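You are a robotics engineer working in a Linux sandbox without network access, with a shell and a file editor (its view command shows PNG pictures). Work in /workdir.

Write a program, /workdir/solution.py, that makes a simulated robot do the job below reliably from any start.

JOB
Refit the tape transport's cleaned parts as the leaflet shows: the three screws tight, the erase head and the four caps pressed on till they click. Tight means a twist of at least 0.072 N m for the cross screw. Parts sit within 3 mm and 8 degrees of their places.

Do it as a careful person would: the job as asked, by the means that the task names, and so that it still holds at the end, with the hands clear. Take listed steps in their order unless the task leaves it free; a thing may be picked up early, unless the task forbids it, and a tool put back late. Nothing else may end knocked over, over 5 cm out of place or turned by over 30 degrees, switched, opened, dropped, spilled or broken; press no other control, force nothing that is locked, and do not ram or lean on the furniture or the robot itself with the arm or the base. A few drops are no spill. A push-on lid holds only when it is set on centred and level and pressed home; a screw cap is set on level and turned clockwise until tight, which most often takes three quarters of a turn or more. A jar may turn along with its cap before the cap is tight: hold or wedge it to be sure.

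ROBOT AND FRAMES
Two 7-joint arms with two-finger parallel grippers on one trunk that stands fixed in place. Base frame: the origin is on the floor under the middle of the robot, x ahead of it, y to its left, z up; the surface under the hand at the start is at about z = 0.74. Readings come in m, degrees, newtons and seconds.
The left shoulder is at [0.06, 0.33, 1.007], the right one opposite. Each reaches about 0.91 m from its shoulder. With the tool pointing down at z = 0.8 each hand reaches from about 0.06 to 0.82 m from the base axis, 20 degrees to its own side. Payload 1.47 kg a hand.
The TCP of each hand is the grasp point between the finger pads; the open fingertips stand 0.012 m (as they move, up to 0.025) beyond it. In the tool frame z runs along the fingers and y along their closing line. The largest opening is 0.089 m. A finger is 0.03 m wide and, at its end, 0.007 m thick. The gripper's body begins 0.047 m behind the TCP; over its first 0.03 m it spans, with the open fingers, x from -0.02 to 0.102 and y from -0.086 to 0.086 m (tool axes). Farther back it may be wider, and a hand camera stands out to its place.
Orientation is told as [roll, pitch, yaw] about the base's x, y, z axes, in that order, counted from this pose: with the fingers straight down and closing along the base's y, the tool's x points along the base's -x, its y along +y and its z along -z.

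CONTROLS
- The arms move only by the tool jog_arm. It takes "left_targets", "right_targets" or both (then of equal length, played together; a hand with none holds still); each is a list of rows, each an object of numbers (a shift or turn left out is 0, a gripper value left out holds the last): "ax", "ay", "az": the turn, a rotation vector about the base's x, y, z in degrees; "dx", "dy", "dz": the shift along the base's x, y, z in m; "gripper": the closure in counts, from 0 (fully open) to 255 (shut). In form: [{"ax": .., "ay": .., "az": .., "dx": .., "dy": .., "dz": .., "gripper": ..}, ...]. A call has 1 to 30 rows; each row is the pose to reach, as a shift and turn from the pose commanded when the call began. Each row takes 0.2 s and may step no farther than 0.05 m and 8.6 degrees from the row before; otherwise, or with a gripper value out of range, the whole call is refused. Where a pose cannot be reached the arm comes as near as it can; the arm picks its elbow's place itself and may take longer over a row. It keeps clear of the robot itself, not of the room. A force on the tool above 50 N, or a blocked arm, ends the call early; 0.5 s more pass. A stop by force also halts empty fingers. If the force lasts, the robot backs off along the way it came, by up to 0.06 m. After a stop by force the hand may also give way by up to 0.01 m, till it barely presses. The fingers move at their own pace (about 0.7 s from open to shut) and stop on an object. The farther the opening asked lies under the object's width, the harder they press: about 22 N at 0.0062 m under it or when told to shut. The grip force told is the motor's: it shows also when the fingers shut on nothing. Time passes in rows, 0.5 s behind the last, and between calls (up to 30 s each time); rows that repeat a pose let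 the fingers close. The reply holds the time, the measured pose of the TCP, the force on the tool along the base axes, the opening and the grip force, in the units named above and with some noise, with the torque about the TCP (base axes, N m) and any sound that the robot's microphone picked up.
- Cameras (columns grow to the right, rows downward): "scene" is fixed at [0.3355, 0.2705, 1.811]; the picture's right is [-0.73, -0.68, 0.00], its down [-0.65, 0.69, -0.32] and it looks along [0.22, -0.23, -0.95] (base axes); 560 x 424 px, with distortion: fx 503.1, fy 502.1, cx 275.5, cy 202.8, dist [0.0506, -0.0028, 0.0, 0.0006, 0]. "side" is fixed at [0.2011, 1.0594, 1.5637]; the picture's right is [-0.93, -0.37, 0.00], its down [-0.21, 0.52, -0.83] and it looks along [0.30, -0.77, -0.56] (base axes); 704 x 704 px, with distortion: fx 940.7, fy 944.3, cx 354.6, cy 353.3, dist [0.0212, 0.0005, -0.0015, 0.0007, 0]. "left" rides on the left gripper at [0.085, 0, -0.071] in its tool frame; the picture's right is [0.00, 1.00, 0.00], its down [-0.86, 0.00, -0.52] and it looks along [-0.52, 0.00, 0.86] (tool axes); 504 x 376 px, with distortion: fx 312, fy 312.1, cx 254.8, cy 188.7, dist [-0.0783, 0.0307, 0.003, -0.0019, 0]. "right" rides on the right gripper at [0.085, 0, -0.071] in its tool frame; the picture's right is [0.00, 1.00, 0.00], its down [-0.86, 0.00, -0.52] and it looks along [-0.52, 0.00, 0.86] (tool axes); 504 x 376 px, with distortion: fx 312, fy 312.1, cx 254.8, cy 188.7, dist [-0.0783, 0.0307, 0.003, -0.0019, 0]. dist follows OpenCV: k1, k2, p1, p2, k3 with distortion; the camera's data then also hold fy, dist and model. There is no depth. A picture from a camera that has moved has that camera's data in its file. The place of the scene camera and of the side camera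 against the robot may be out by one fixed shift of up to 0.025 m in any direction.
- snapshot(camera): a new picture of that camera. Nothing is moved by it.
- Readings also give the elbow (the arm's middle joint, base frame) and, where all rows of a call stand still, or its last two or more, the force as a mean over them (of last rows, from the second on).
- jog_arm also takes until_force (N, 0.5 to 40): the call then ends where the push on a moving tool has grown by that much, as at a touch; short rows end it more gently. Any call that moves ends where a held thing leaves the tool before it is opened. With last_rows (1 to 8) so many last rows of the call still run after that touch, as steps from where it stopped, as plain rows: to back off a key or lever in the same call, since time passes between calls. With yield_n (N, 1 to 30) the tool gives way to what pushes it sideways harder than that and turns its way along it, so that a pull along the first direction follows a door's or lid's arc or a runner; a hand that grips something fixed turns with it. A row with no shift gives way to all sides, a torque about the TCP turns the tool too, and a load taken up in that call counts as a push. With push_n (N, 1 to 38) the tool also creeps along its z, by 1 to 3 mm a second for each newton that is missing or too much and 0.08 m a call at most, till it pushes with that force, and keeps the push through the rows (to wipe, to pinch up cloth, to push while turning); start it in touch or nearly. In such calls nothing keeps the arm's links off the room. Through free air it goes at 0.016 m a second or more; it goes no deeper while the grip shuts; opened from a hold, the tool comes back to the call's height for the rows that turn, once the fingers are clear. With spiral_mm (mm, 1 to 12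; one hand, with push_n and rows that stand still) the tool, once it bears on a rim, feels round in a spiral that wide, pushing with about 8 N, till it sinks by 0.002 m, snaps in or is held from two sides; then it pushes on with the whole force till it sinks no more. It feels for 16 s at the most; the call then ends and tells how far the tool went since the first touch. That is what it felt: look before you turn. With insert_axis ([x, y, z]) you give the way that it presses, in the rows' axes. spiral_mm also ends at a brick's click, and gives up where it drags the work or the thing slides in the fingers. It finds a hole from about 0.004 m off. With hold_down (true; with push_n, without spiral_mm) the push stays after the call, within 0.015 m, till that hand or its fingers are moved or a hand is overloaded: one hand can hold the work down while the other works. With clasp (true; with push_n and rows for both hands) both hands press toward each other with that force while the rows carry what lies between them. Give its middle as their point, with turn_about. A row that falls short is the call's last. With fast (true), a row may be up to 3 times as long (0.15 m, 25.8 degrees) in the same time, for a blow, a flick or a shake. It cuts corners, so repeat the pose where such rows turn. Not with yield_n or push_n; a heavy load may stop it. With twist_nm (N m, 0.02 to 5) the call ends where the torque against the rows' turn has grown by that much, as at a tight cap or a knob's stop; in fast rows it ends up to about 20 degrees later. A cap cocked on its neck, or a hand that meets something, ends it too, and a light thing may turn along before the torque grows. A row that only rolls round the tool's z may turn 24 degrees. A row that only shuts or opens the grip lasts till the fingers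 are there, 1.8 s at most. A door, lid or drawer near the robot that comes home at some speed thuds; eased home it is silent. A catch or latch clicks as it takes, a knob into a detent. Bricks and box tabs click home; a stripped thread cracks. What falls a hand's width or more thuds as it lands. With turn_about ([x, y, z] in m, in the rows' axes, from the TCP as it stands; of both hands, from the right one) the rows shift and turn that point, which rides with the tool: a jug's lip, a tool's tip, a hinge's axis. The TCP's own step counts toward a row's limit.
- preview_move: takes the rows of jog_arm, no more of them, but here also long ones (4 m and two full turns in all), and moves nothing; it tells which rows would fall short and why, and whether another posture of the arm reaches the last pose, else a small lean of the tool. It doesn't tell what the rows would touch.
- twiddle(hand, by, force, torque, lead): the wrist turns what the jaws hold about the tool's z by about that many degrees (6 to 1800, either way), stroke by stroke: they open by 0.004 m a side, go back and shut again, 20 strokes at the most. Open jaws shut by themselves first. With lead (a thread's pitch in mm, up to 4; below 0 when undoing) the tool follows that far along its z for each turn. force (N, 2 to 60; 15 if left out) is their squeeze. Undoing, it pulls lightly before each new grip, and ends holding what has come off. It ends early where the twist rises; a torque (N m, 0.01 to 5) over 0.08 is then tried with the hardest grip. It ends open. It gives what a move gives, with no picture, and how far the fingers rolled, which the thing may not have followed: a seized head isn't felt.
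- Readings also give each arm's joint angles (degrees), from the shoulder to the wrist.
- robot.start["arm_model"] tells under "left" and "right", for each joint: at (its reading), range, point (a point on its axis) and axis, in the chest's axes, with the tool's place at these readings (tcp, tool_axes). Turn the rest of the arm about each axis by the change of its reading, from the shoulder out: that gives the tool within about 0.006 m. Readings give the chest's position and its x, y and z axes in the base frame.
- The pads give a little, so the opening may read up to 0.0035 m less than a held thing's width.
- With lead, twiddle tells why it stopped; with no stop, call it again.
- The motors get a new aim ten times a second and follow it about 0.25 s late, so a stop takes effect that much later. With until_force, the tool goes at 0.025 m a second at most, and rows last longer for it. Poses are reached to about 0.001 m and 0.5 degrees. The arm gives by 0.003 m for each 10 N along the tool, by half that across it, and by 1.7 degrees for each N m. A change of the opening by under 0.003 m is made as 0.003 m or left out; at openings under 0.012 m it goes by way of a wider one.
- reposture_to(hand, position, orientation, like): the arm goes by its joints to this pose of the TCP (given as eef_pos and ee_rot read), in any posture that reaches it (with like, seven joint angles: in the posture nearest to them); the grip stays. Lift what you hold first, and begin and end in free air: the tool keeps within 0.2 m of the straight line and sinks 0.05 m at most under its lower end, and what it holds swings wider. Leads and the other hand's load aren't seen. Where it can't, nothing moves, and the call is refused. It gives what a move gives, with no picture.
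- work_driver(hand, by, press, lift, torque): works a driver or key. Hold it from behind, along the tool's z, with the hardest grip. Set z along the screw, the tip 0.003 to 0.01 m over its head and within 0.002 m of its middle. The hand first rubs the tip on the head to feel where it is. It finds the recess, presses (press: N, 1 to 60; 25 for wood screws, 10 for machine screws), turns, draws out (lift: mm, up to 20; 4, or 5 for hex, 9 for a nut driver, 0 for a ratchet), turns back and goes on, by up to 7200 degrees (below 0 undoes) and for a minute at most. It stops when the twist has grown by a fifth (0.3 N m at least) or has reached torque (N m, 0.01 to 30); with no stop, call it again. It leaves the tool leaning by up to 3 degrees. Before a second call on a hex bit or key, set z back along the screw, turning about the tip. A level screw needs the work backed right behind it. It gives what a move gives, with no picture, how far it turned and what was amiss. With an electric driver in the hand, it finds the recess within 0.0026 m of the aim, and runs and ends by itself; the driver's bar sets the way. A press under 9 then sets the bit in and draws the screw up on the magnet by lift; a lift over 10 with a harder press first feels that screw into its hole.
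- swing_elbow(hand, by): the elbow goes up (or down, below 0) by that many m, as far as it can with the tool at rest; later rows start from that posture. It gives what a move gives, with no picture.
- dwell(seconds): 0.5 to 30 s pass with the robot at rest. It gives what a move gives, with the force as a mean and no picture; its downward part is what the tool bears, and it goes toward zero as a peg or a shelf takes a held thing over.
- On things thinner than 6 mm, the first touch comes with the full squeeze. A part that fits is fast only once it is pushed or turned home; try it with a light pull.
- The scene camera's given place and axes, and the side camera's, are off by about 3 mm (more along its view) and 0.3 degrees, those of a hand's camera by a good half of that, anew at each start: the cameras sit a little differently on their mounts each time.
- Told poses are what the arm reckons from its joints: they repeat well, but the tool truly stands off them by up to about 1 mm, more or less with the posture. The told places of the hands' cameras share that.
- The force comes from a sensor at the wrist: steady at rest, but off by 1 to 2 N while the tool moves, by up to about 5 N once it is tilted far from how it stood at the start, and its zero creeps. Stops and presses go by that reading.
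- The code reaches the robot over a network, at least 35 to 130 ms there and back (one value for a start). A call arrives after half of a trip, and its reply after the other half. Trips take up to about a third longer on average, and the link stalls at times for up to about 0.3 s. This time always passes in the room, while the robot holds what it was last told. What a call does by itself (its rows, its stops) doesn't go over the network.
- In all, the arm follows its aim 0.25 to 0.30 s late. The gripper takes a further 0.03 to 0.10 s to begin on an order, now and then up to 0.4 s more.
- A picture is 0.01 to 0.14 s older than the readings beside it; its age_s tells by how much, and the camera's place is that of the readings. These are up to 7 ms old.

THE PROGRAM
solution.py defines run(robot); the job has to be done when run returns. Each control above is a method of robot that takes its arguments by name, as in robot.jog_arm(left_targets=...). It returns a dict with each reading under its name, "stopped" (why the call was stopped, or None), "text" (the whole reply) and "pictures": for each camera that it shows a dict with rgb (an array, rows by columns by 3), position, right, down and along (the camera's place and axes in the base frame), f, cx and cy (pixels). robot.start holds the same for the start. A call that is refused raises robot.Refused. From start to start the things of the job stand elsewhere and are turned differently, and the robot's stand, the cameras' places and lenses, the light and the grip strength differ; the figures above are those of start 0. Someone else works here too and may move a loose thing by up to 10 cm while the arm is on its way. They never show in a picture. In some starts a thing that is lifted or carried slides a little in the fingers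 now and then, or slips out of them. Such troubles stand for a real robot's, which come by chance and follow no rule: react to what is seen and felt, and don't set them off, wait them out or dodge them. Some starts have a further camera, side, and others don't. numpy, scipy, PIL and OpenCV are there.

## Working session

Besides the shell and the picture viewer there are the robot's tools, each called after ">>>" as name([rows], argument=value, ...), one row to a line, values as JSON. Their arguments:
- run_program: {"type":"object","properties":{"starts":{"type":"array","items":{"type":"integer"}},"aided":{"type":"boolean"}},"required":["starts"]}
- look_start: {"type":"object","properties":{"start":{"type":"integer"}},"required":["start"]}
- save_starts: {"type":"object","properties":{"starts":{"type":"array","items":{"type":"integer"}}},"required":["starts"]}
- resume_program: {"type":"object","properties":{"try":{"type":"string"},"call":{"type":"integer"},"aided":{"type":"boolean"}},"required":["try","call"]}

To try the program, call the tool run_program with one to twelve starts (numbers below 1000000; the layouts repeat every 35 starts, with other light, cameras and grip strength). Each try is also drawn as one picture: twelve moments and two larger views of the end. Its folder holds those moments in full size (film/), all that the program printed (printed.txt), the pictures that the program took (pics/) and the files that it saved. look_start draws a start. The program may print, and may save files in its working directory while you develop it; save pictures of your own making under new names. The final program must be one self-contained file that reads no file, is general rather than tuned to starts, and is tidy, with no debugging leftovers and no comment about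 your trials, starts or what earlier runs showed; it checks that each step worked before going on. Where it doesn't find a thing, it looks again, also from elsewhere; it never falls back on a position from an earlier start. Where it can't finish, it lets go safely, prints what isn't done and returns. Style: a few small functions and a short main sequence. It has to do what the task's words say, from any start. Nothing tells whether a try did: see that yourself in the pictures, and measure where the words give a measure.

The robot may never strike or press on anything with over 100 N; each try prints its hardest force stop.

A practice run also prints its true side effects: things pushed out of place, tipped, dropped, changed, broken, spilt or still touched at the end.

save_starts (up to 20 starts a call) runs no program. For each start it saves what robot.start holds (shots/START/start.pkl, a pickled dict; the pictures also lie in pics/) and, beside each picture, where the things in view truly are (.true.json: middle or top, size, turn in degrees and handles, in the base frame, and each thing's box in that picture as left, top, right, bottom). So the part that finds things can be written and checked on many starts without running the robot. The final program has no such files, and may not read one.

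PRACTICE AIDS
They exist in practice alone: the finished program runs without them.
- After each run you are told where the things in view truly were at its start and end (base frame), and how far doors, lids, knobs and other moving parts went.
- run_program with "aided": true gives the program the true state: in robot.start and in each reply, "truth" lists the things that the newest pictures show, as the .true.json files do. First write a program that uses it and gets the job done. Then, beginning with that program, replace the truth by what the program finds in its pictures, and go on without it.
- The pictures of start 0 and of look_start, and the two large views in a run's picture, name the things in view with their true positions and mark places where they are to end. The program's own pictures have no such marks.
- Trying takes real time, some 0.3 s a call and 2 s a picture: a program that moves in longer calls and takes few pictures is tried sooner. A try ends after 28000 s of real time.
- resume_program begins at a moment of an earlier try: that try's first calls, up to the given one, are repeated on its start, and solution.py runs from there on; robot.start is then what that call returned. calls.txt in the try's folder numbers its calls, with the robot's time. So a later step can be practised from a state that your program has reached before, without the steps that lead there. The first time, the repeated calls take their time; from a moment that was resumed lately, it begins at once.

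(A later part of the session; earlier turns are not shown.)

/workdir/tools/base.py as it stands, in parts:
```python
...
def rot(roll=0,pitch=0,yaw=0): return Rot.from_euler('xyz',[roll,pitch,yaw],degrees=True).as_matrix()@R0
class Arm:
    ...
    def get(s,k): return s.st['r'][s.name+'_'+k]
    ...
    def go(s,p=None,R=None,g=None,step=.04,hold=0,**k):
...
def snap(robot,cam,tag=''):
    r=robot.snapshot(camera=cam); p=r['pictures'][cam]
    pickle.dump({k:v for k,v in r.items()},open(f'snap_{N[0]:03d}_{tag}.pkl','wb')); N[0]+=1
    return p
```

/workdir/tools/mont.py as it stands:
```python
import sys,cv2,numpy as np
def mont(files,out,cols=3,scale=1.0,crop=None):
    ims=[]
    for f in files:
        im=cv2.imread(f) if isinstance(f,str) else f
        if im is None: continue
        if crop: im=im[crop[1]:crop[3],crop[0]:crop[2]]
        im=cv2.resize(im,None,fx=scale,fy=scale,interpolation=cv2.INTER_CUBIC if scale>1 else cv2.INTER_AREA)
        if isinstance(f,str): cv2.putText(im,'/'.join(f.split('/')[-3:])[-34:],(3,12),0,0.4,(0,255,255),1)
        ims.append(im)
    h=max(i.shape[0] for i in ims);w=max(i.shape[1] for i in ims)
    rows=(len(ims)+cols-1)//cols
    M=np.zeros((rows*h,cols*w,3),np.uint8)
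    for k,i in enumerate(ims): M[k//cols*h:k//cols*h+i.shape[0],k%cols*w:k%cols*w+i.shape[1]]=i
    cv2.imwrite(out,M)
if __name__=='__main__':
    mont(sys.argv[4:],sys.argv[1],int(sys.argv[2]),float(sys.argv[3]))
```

```bash
cd /workdir; ls runs/003_start0 runs/003_start0/pics | head -80; cat runs/003_start0/calls.txt | head -5; cd runs/003_start0/pics; ls *left.png
```

```text
runs/003_start0:
calls.txt
film
film.png
pics
printed.txt
snap_000_all.pkl
snap_001_leaf.pkl
snap_002_leaf.pkl
snap_003_leaf.pkl
snap_004_leaf.pkl
snap_005_leaf.pkl
snap_006_leaf.pkl
snap_007_ch.pkl
snap_008_ch.pkl
snap_009_ch.pkl
snap_010_parts.pkl
snap_011_parts.pkl
snap_012_parts.pkl
snap_013_parts.pkl
snap_014_parts.pkl
snap_015_parts.pkl
snap_016_parts.pkl
snap_017_parts.pkl
snap_018_parts.pkl
snap_019_parts.pkl
solution.py

runs/003_start0/pics:
000_left.json
000_left.png
000_right.json
000_right.png
000_scene.json
000_scene.png
000_side.json
000_side.png
002_left.json
002_left.png
004_left.json
004_left.png
007_left.json
007_left.png
009_left.json
009_left.png
011_left.json
011_left.png
014_left.json
014_left.png
016_left.json
016_left.png
020_right.json
020_right.png
022_right.json
022_right.png
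024_right.json
024_right.png
028_right.json
028_right.png
033_right.json
033_right.png
037_right.json
037_right.png
042_right.json
042_right.png
046_right.json
046_right.png
051_right.json
051_right.png
056_left.json
056_left.png
061_left.json
061_left.png
065_left.json
065_left.png
070_left.json
070_left.png
1 2.1 s jog_arm
2 2.2 s snapshot
3 4.6 s jog_arm
4 4.6 s snapshot
5 6.1 s jog_arm
000_left.png
002_left.png
004_left.png
007_left.png
009_left.png
011_left.png
014_left.png
016_left.png
056_left.png
061_left.png
065_left.png
070_left.png
```

```bash
cd /workdir; P=runs/003_start0/pics; python3 tools/mont.py v/a.png 2 1.8 $P/{004,009,007,011}_left.png;  python3 tools/mont.py v/b.png 2 1.8 $P/{014,002,016}_left.png
```

```text
(no output)
```

View /workdir/v/a.png

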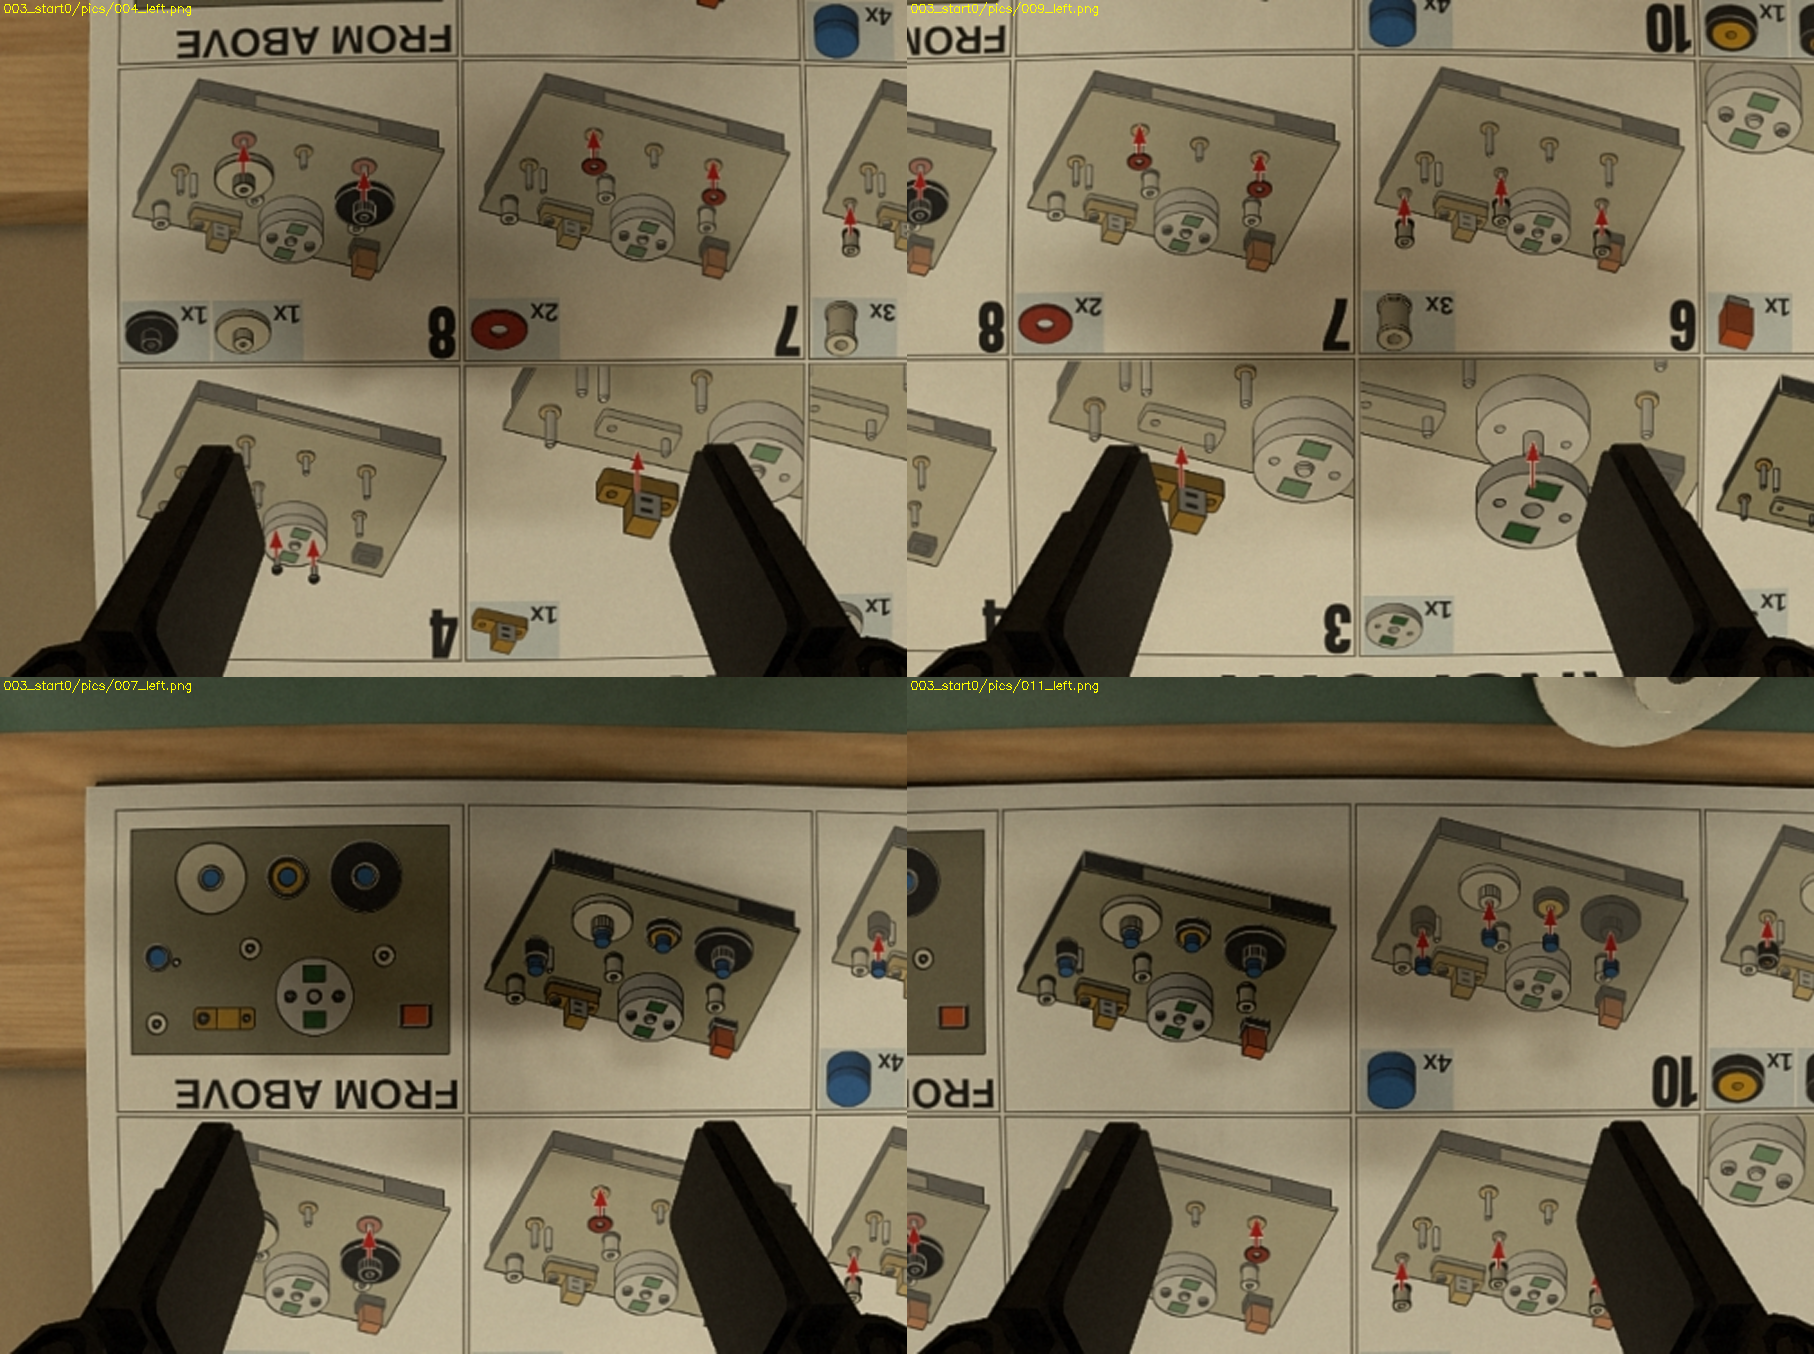

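View /workdir/v/b.png

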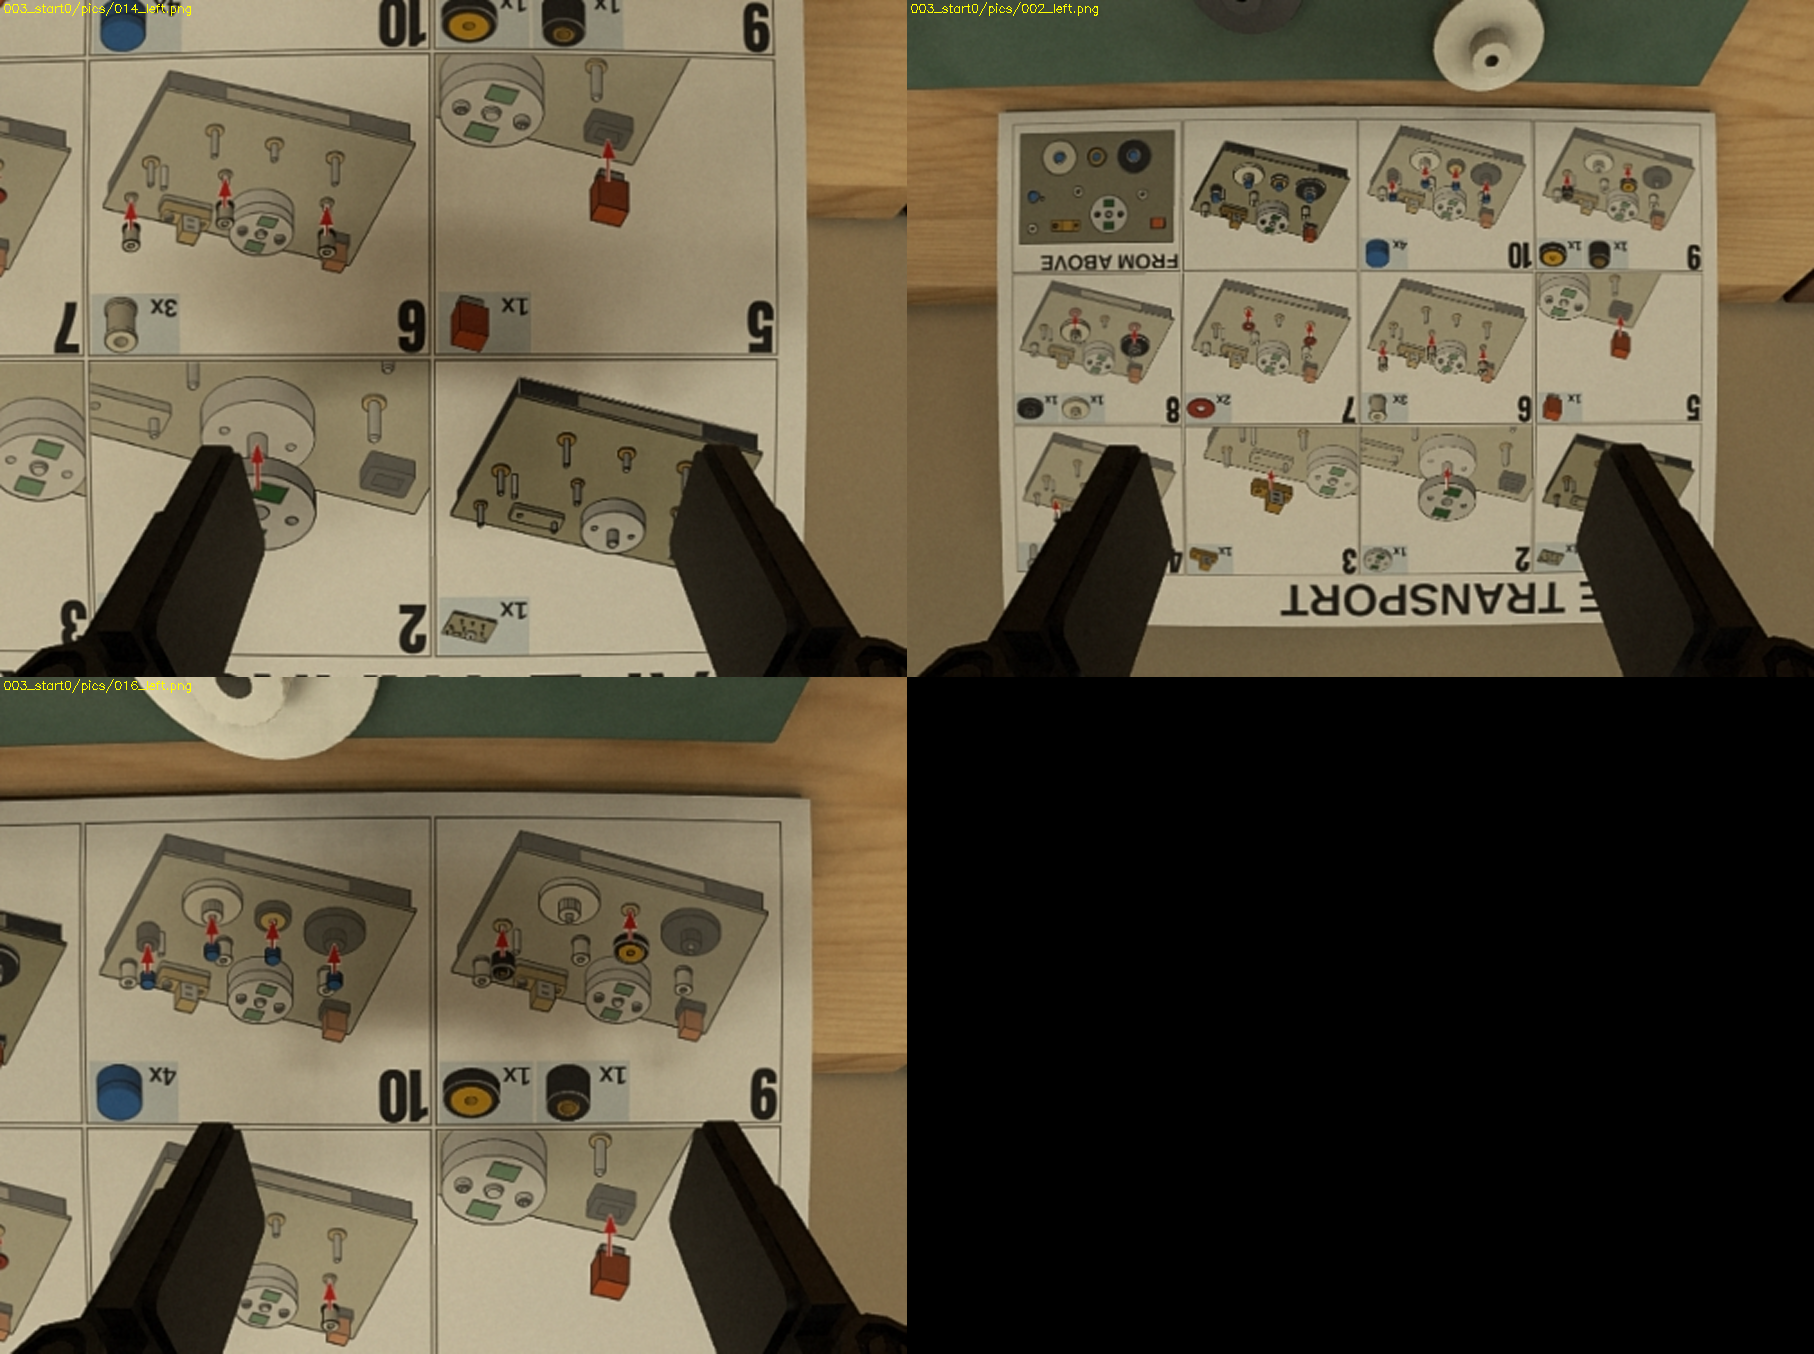

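```bash
cd /workdir; P=runs/003_start0/pics; python3 tools/mont.py v/a.png 2 1.7 $P/{020,022,024,046}_right.png;  python3 tools/mont.py v/b.png 2 1.7 $P/{028,033,037,042}_right.png; python3 tools/mont.py v/c.png 2 1.7 $P/{056,061,065,070}_left.png
```

```text
(no output)
```

View /workdir/v/a.png

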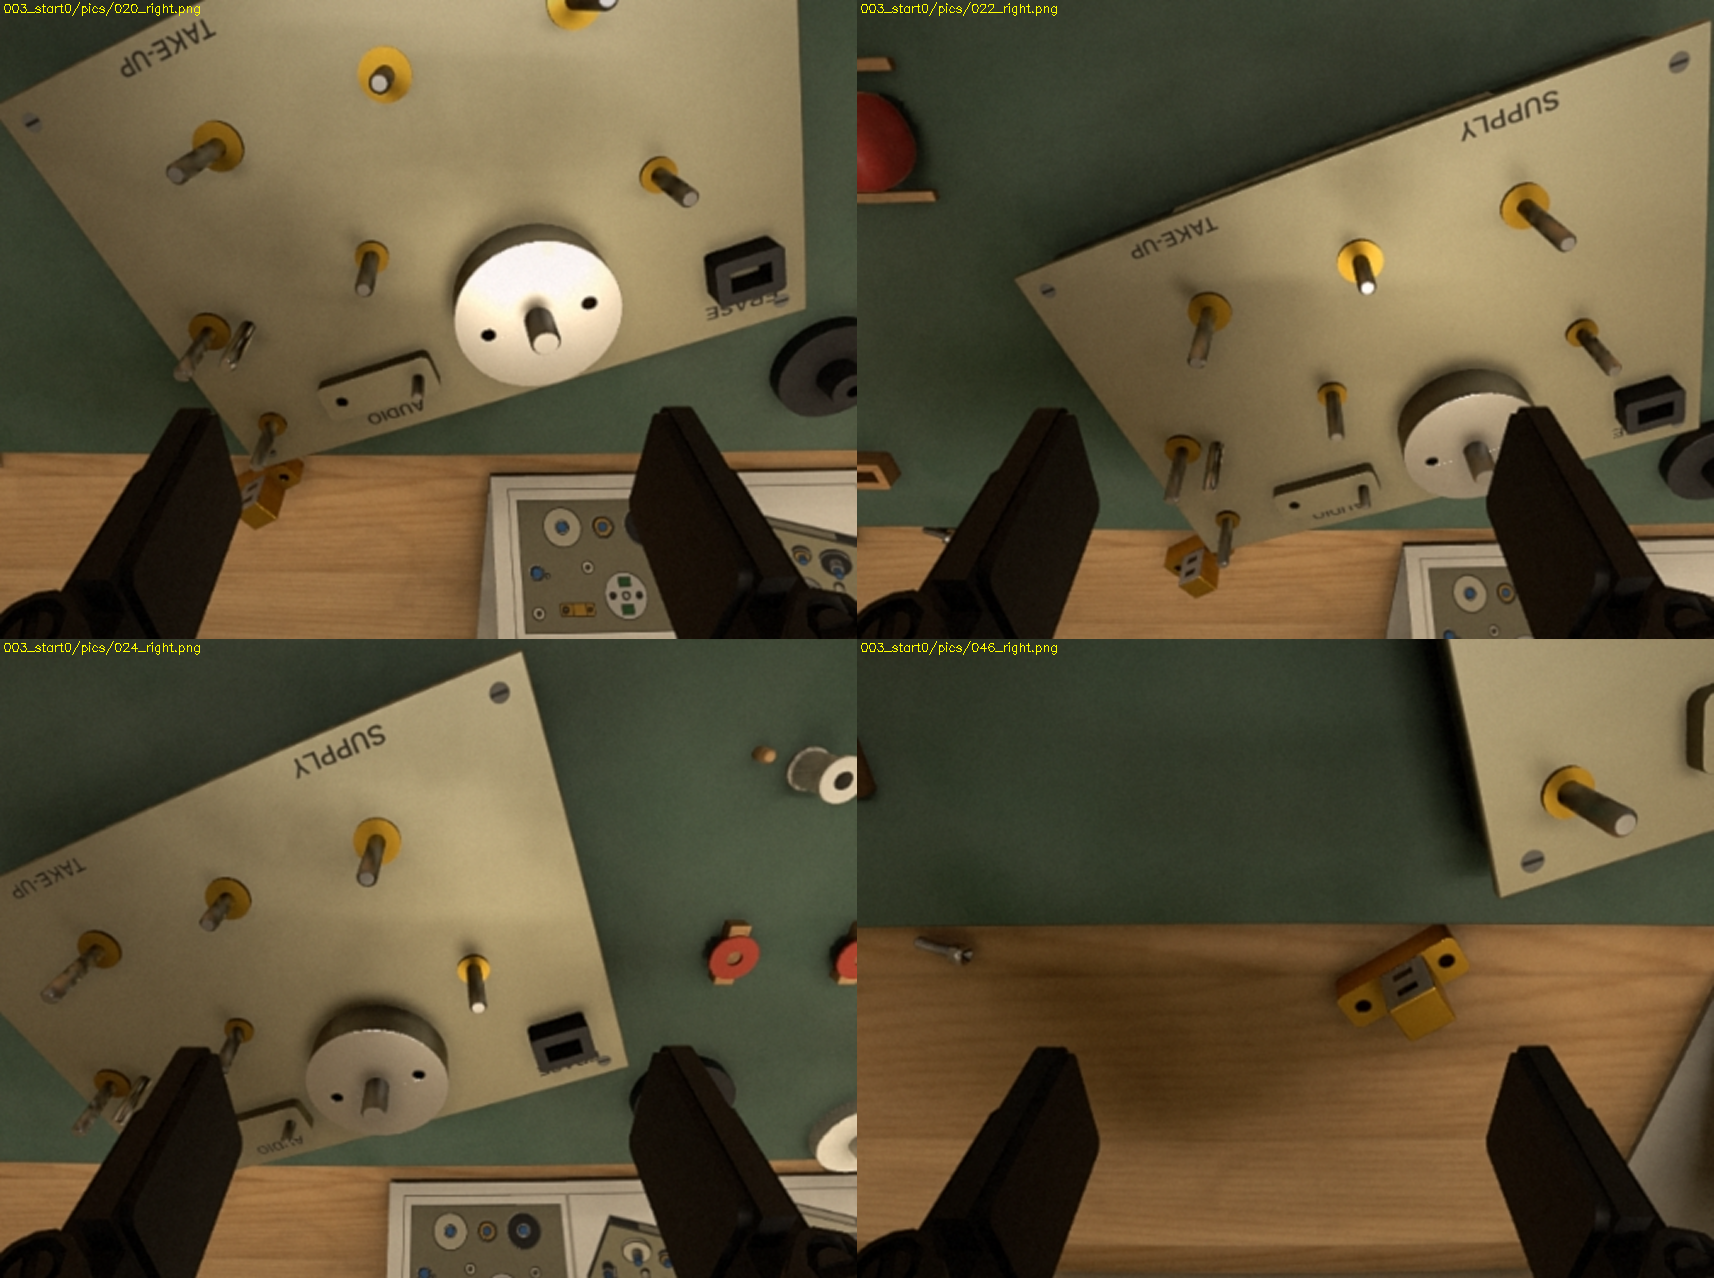

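View /workdir/v/b.png

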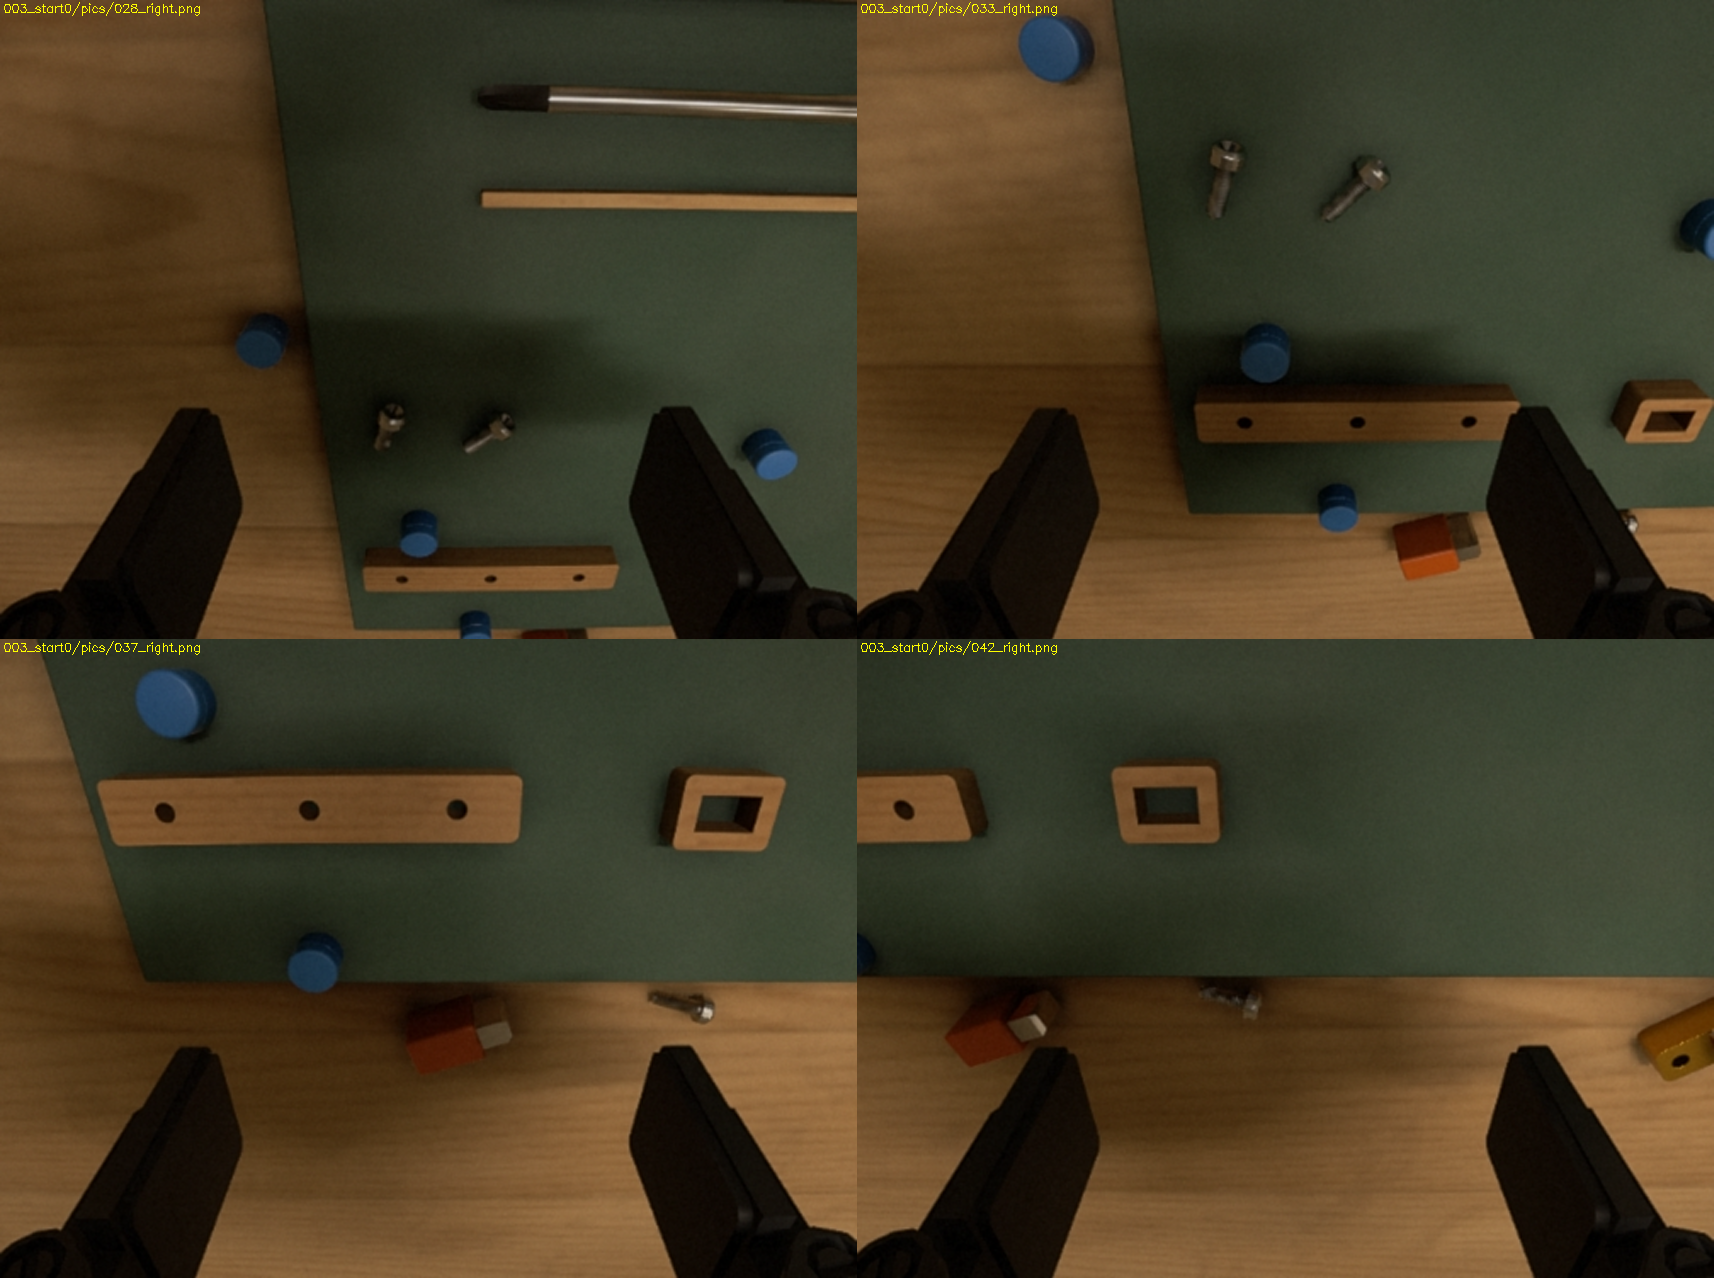

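View /workdir/v/c.png

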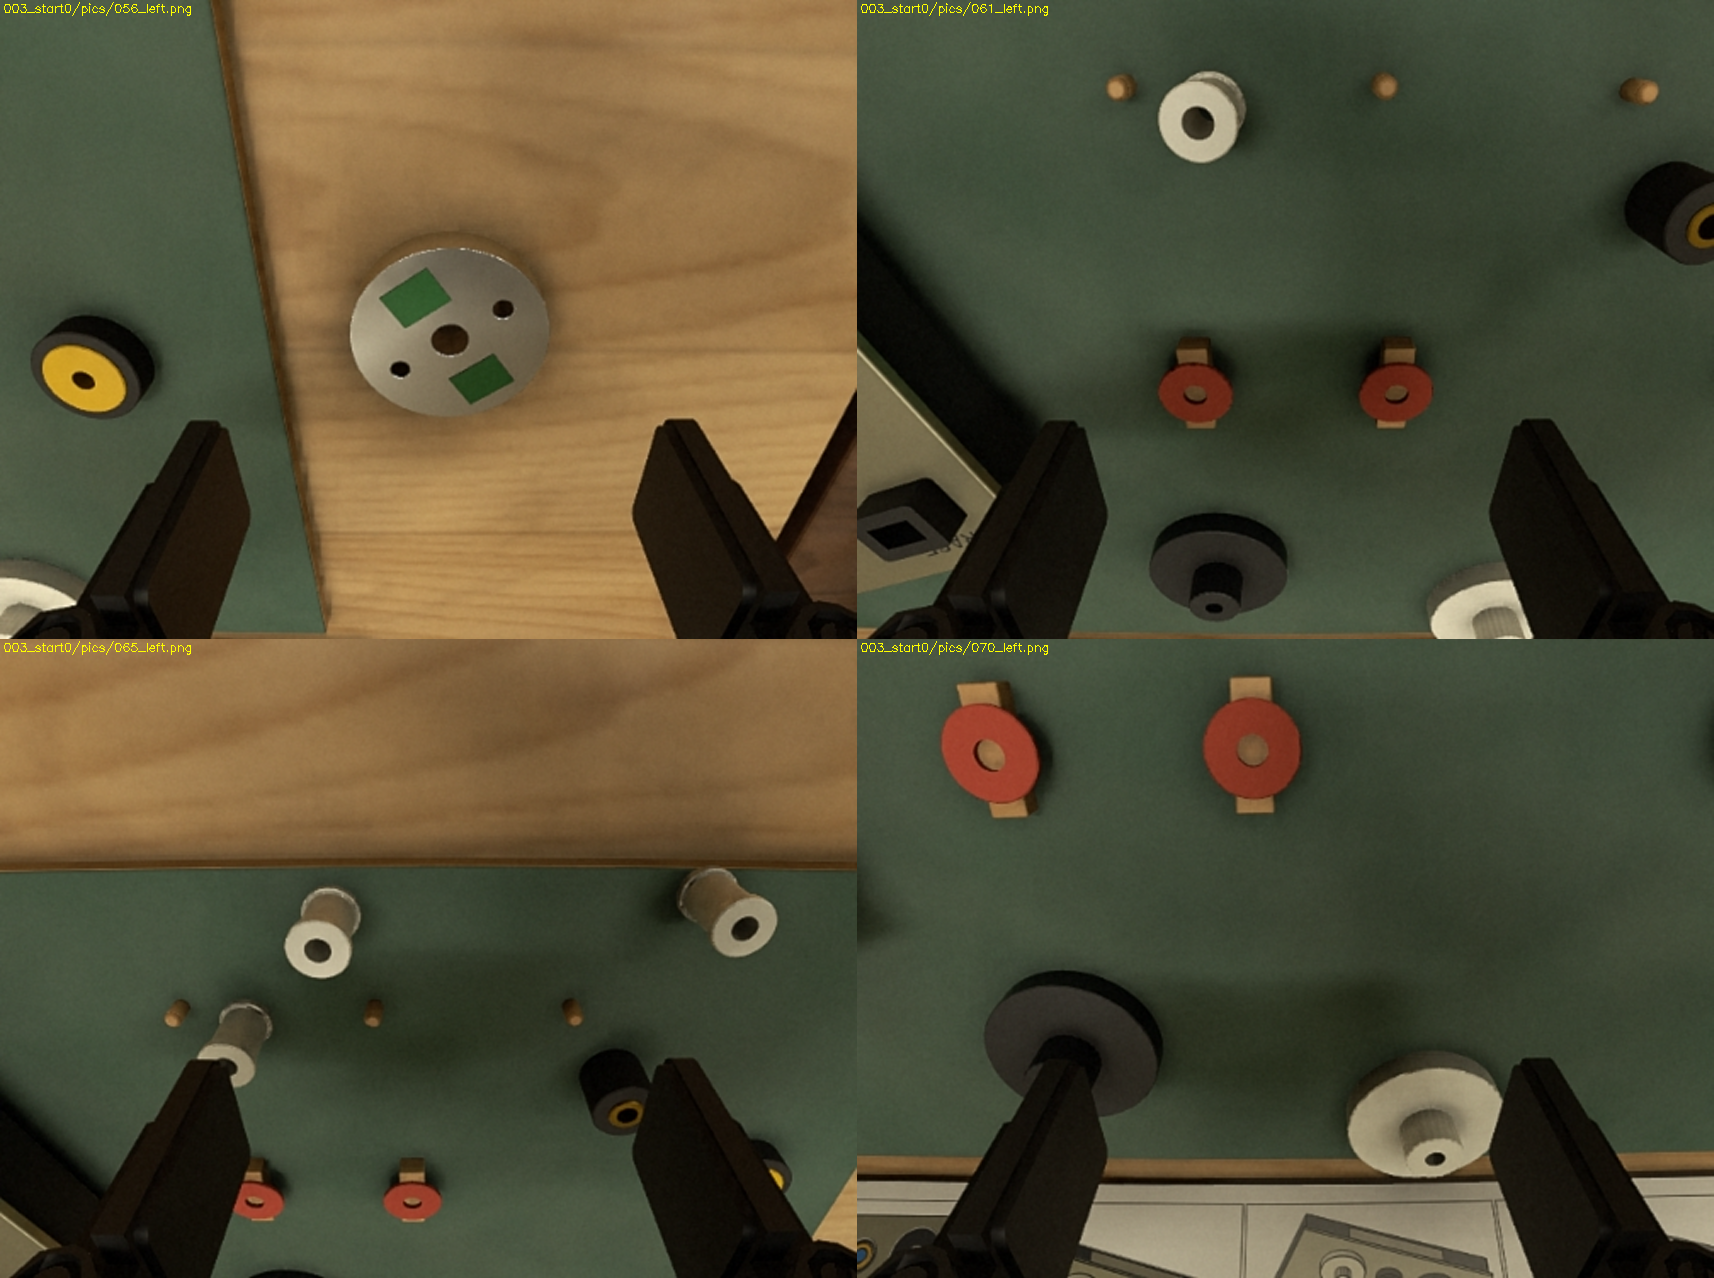

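```bash
cd /workdir
cat > ex1.py <<'E'
def run(robot):
    st={'r':robot.start}; L=Arm(robot,'left',st); Rr=Arm(robot,'right',st)
    def J(a): print(a.name,a.p,a.get('ee_rot'),a.get('joint angles'),st['r']['stopped'])
    def look(a,pt,yaw,dist,tilt=0,tag=''):
        R=Rot.from_euler('z',yaw,degrees=True).as_matrix()@rot(0,tilt,0)
        c=R@np.array([.085,0,-.071]); al=R@np.array([-.518,0,.855])
        a.go(np.array(pt)-dist*al-c,R,hold=2); J(a); snap(robot,a.name,tag)
    L.go([.4,.3,1.0]); 
    c=np.array([.617,-.059,.78])
    for yaw in (0,-60,-120,-180,-240,-300):
        look(Rr,c,yaw,.22,tag='ch')
    u=np.array([np.cos(np.radians(-69)),np.sin(np.radians(-69)),0]); v=np.array([-u[1],u[0],0])
    for yaw,(a,b) in ((-250,(.06,.04)),(-250,(-.06,.04)),(-160,(-.06,.04)),(-160,(.06,.04)),(-160,(0,-.03)),(-70,(.06,.04)),(-70,(-.06,.04)),(-70,(0,-.03))):
        look(Rr,c+a*u+b*v,yaw,.17,tag='chn')
    Rr.go([.45,-.2,.98],rot(0,0,-90))
    # fingers seen by the other camera
    Rr.go([.45,-.05,.92],rot(0,0,-90)); J(Rr)
    L.go([.45,.3,1.0],rot(0,0,90));L.go([.45,.3,1.0],rot(0,0,180));L.go([.45,.3,1.0],rot(0,0,270))
    look(L,[.45,-.05,.935],270,.2,-50,'fing')
    for g in (100,180,225,255):
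        Rr.go(g=g,hold=4); print(g,Rr.get('width'),Rr.p); snap(robot,'left','fing'); snap(robot,'right','own')
    Rr.go(None,rot(0,0,-180)); J(Rr); snap(robot,'left','fing')
    Rr.go(g=0,hold=4); snap(robot,'left','fing')
    look(L,[.45,-.05,1.02],270,.36,-58,'fing')
    Rr.go(None,rot(0,0,-90)); J(Rr); snap(robot,'left','fing')
    L.go([.4,.35,1.0],rot(0,0,270))
    for g in (0,64,128,192,225,245,255):
        Rr.go([.42,-.1,.775],g=g,hold=4)
        r=Rr.go([.42,-.1,.74],step=.002,until_force=3); print(g,Rr.get('width'),Rr.p,Rr.get('contact_force'),r['stopped'])
        r=robot.dwell(seconds=.5); print('   ',r['right_eef_pos'],r['right_contact_force']); st['r']=r
    Rr.go([.42,-.1,.8])
    print(robot.preview_move(right_targets=[{'dx':.4}])['text'])
    print(robot.preview_move(right_targets=[{'dx':.1},{'az':-200},{'az':200}]))
E
cat tools/base.py ex1.py > solution.py
```

```text
(no output)
```

>>> run_program(starts=[0])

```text
start 0: the program ran to its end; ended at 106 s after 81 calls; force stops 1, the hardest at 50 N; side effects: none; picture: runs/004_start0/film.png
truly, at the start (base frame, m): tape transport chassis middle [0.617, -0.059, 0.781], turned -69.0 degrees; thrust washer middle [0.613, 0.13, 0.756], turned -90.0 degrees; supply reel table middle [0.703, 0.13, 0.759], turned -90.0 degrees; thrust washer middle [0.613, 0.19, 0.756], turned -90.0 degrees; take-up reel table middle [0.735, 0.245, 0.759], turned -172.0 degrees; idler wheel middle [0.605, 0.317, 0.754], turned -103.0 degrees; pinch roller middle [0.555, 0.257, 0.758], turned -121.0 degrees; guide roller middle [0.496, 0.17, 0.759], turned 86.0 degrees; guide roller middle [0.533, 0.14, 0.759], turned -141.0 degrees; guide roller middle [0.49, 0.273, 0.759], turned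 42.0 degrees; head drum middle [0.596, 0.424, 0.746], turned 125.0 degrees; audio head middle [0.784, -0.156, 0.756], turned -55.0 degrees; retaining cap middle [0.684, -0.458, 0.753], turned 41.0 degrees; retaining cap middle [0.752, -0.434, 0.753], turned -28.0 degrees; retaining cap middle [0.645, -0.337, 0.753], turned 158.0 degrees; retaining cap middle [0.603, -0.504, 0.745], turned -23.0 degrees
truly, at the end (base frame, m): tape transport chassis middle [0.617, -0.059, 0.781], turned -69.0 degrees; thrust washer middle [0.613, 0.13, 0.756], turned -90.0 degrees; supply reel table middle [0.703, 0.13, 0.759], turned -90.0 degrees; thrust washer middle [0.613, 0.19, 0.756], turned -90.0 degrees; take-up reel table middle [0.735, 0.245, 0.759], turned -172.0 degrees; idler wheel middle [0.605, 0.317, 0.754], turned -103.0 degrees; pinch roller middle [0.555, 0.257, 0.758], turned -121.0 degrees; guide roller middle [0.496, 0.17, 0.759], turned 86.0 degrees; guide roller middle [0.533, 0.14, 0.759], turned -141.0 degrees; guide roller middle [0.49, 0.273, 0.759], turned 42.0 degrees; head drum middle [0.596, 0.424, 0.746], turned 125.0 degrees; audio head middle [0.784, -0.156, 0.756], turned -55.0 degrees; retaining cap middle [0.684, -0.458, 0.753], turned 41.0 degrees; retaining cap middle [0.752, -0.434, 0.753], turned -28.0 degrees; retaining cap middle [0.645, -0.337, 0.753], turned 158.0 degrees; retaining cap middle [0.603, -0.504, 0.745], turned -23.0 degrees
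None
right [ 0.4307 -0.0357  0.9225] [0.0, -0.1, -89.7] [146.0, -71.4, -75.8, 114.6, -67.2, 94.5, -6.4] None
0 0.0888 [ 0.4204 -0.1002  0.7521] [0.4, -0.4, 0.4] stopped in row 14 (right hand): the force on the tool changed by as much as was asked; the commanded pose now lies on the row's line, as far along as the tool got
    [0.4203, -0.1002, 0.7522] [0.2, -0.3, 0.4]
64 0.0667 [ 0.4202 -0.0996  0.7593] [0.3, 0.1, 0.7] stopped in row 10 (right hand): the force on the tool changed by as much as was asked; the commanded pose now lies on the row's line, as far along as the tool got
    [0.4201, -0.0996, 0.7593] [0.2, 0.1, 0.6]
128 0.0439 [ 0.4196 -0.1001  0.7635] [0.2, -0.1, -0.1] stopped in row 8 (right hand): the force on the tool changed by as much as was asked; the commanded pose now lies on the row's line, as far along as the tool got
    [0.4196, -0.1002, 0.7635] [0.1, -0.1, -0.1]
192 0.0221 [ 0.4194 -0.0999  0.7649] [-0.3, 0.0, 0.3] stopped in row 7 (right hand): the force on the tool changed by as much as was asked; the commanded pose now lies on the row's line, as far along as the tool got
    [0.4194, -0.1, 0.7649] [-0.4, 0.0, 0.3]
225 0.0099 [ 0.4205 -0.1002  0.7649] [0.0, -0.4, 0.7] stopped in row 7 (right hand): the force on the tool changed by as much as was asked; the commanded pose now lies on the row's line, as far along as the tool got
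    [0.4206, -0.1001, 0.7649] [0.1, -0.1, 0.4]
245 0.0039 [ 0.4197 -0.1001  0.7647] [-0.2, 0.0, -0.2] stopped in row 7 (right hand): the force on the tool changed by as much as was asked; the commanded pose now lies on the row's line, as far along as the tool got
    [0.4198, -0.1002, 0.7647] [-0.2, 0.0, -0.2]
255 0.0 [ 0.42   -0.0995  0.7641] [-0.3, 0.0, 0.5] stopped in row 8 (right hand): the force on the tool changed by as much as was asked; the commanded pose now lies on the row's line, as far along as the tool got
    [0.42, -0.0996, 0.7641] [0.0, 0.1, 0.2]
right hand would fall short: row 1 (row 1: joint 1 at its end (1 is at the shoulder); short by 0.088 m and 0.0 degrees; no clear posture reaches the last pose from here)
{'stopped': None, 'text': 'right hand would fall short: row 3 (row 3: joint 7 at its end (1 is at the shoulder); short by 0.0 m and 31.0 degrees; another posture of the arm reaches the last pose)', 'right hand would fall short': 'row 3 (row 3: joint 7 at its end (1 is at the shoulder); short by 0.0 m and 31.0 degrees; another posture of the arm reaches the last pose)', 'pictures': {}}
```

```bash
cd /workdir; cut -c1-260 runs/004_start0/printed.txt | head -32; ls runs/004_start0/*.pkl | wc -l
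```

```text
right [ 0.5878 -0.0591  0.8969] [-0.1, 0.0, 0.0] [159.3, -49.1, -111.5, 89.2, -47.0, 74.5, -125.7] None
right [ 0.6024 -0.0339  0.897 ] [0.3, 0.2, -60.0] [169.4, -46.7, -122.2, 82.3, -40.1, 72.6, -69.3] None
right [ 0.6318 -0.0342  0.8975] [-0.1, -0.2, -119.8] [173.7, -51.8, -123.6, 72.1, -42.1, 77.2, -12.1] None
right [ 0.6459 -0.0583  0.8972] [-0.1, -0.2, 180.0] [172.2, -51.4, -125.4, 71.5, -40.7, 76.7, 44.9] None
right [ 0.6315 -0.0845  0.8969] [-0.2, 0.1, 119.6] [168.0, -44.2, -128.7, 81.4, -35.2, 71.0, 103.1] None
right [ 0.6023 -0.0836  0.8975] [0.0, -0.1, 60.3] [165.7, -38.4, -128.8, 89.9, -31.6, 67.1, 163.2] None
right [ 0.6768 -0.1037  0.8535] [0.4, 0.3, 109.8] [169.5, -56.5, -126.8, 69.8, -44.2, 74.3, 111.2] None
right [0.6345 0.0084 0.8551] [-0.1, 0.1, 110.1] [175.7, -68.6, -107.2, 64.8, -63.5, 84.6, 125.9] None
right [0.6351 0.0116 0.8542] [-0.2, -0.3, -160.1] [175.3, -78.7, -91.4, 62.4, -79.0, 94.1, 38.0] None
right [ 0.6791 -0.0987  0.8543] [0.1, 0.0, -159.9] [162.6, -78.0, -91.6, 66.6, -78.5, 93.3, 29.3] None
right [ 0.5916 -0.0689  0.8544] [0.2, 0.1, -159.9] [153.6, -77.1, -88.3, 89.8, -77.3, 91.8, 43.7] None
right [ 0.6749 -0.0985  0.8545] [-0.2, 0.0, -69.9] [162.2, -80.6, -87.7, 67.5, -82.1, 95.9, -59.8] None
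right [0.6319 0.015  0.854 ] [-0.2, -0.1, -69.9] [175.4, -79.8, -89.6, 62.9, -81.0, 95.2, -51.3] None
right [ 0.5878 -0.0671  0.8548] [0.2, 0.1, -70.3] [153.4, -80.3, -85.2, 90.6, -80.2, 94.4, -44.9] None
right [ 0.4506 -0.05    0.9196] [-0.5, -0.3, -90.3] [145.0, -72.6, -76.3, 112.6, -68.2, 95.8, -8.9] None
left [0.4496 0.0387 0.9847] [0.2, -49.6, -90.1] [-2.1, -7.3, 21.8, 132.8, 65.2, 55.3, 69.3] None
100 0.0541 [ 0.4505 -0.0498  0.9196]
180 0.026 [ 0.4505 -0.0498  0.9196]
225 0.0108 [ 0.4505 -0.0498  0.9196]
255 0.0 [ 0.4505 -0.0498  0.9196]
right [ 0.4357 -0.0409  0.9224] [4.0, 3.0, -140.0] [143.1, -64.0, -77.9, 117.9, -66.6, 88.4, 43.5] stopped in row 9 (left hand): the force on the tool passed its limit at 50 N (the readings are from after the stop) (hand on the other arm); the commanded pose i
left [0.4495 0.2042 1.0597] [-0.5, -57.9, -89.7] [-14.3, -12.3, 2.7, 128.7, 56.8, 85.6, 61.7] None
right [ 0.4307 -0.0357  0.9225] [0.0, -0.1, -89.7] [146.0, -71.4, -75.8, 114.6, -67.2, 94.5, -6.4] None
0 0.0888 [ 0.4204 -0.1002  0.7521] [0.4, -0.4, 0.4] stopped in row 14 (right hand): the force on the tool changed by as much as was asked; the commanded pose now lies on the row's line, as far along as the tool got
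    [0.4203, -0.1002, 0.7522] [0.2, -0.3, 0.4]
64 0.0667 [ 0.4202 -0.0996  0.7593] [0.3, 0.1, 0.7] stopped in row 10 (right hand): the force on the tool changed by as much as was asked; the commanded pose now lies on the row's line, as far along as the tool got
    [0.4201, -0.0996, 0.7593] [0.2, 0.1, 0.6]
128 0.0439 [ 0.4196 -0.1001  0.7635] [0.2, -0.1, -0.1] stopped in row 8 (right hand): the force on the tool changed by as much as was asked; the commanded pose now lies on the row's line, as far along as the tool got
    [0.4196, -0.1002, 0.7635] [0.1, -0.1, -0.1]
192 0.0221 [ 0.4194 -0.0999  0.7649] [-0.3, 0.0, 0.3] stopped in row 7 (right hand): the force on the tool changed by as much as was asked; the commanded pose now lies on the row's line, as far along as the tool got
    [0.4194, -0.1, 0.7649] [-0.4, 0.0, 0.3]
225 0.0099 [ 0.4205 -0.1002  0.7649] [0.0, -0.4, 0.7] stopped in row 7 (right hand): the force on the tool changed by as much as was asked; the commanded pose now lies on the row's line, as far along as the tool got
27
```

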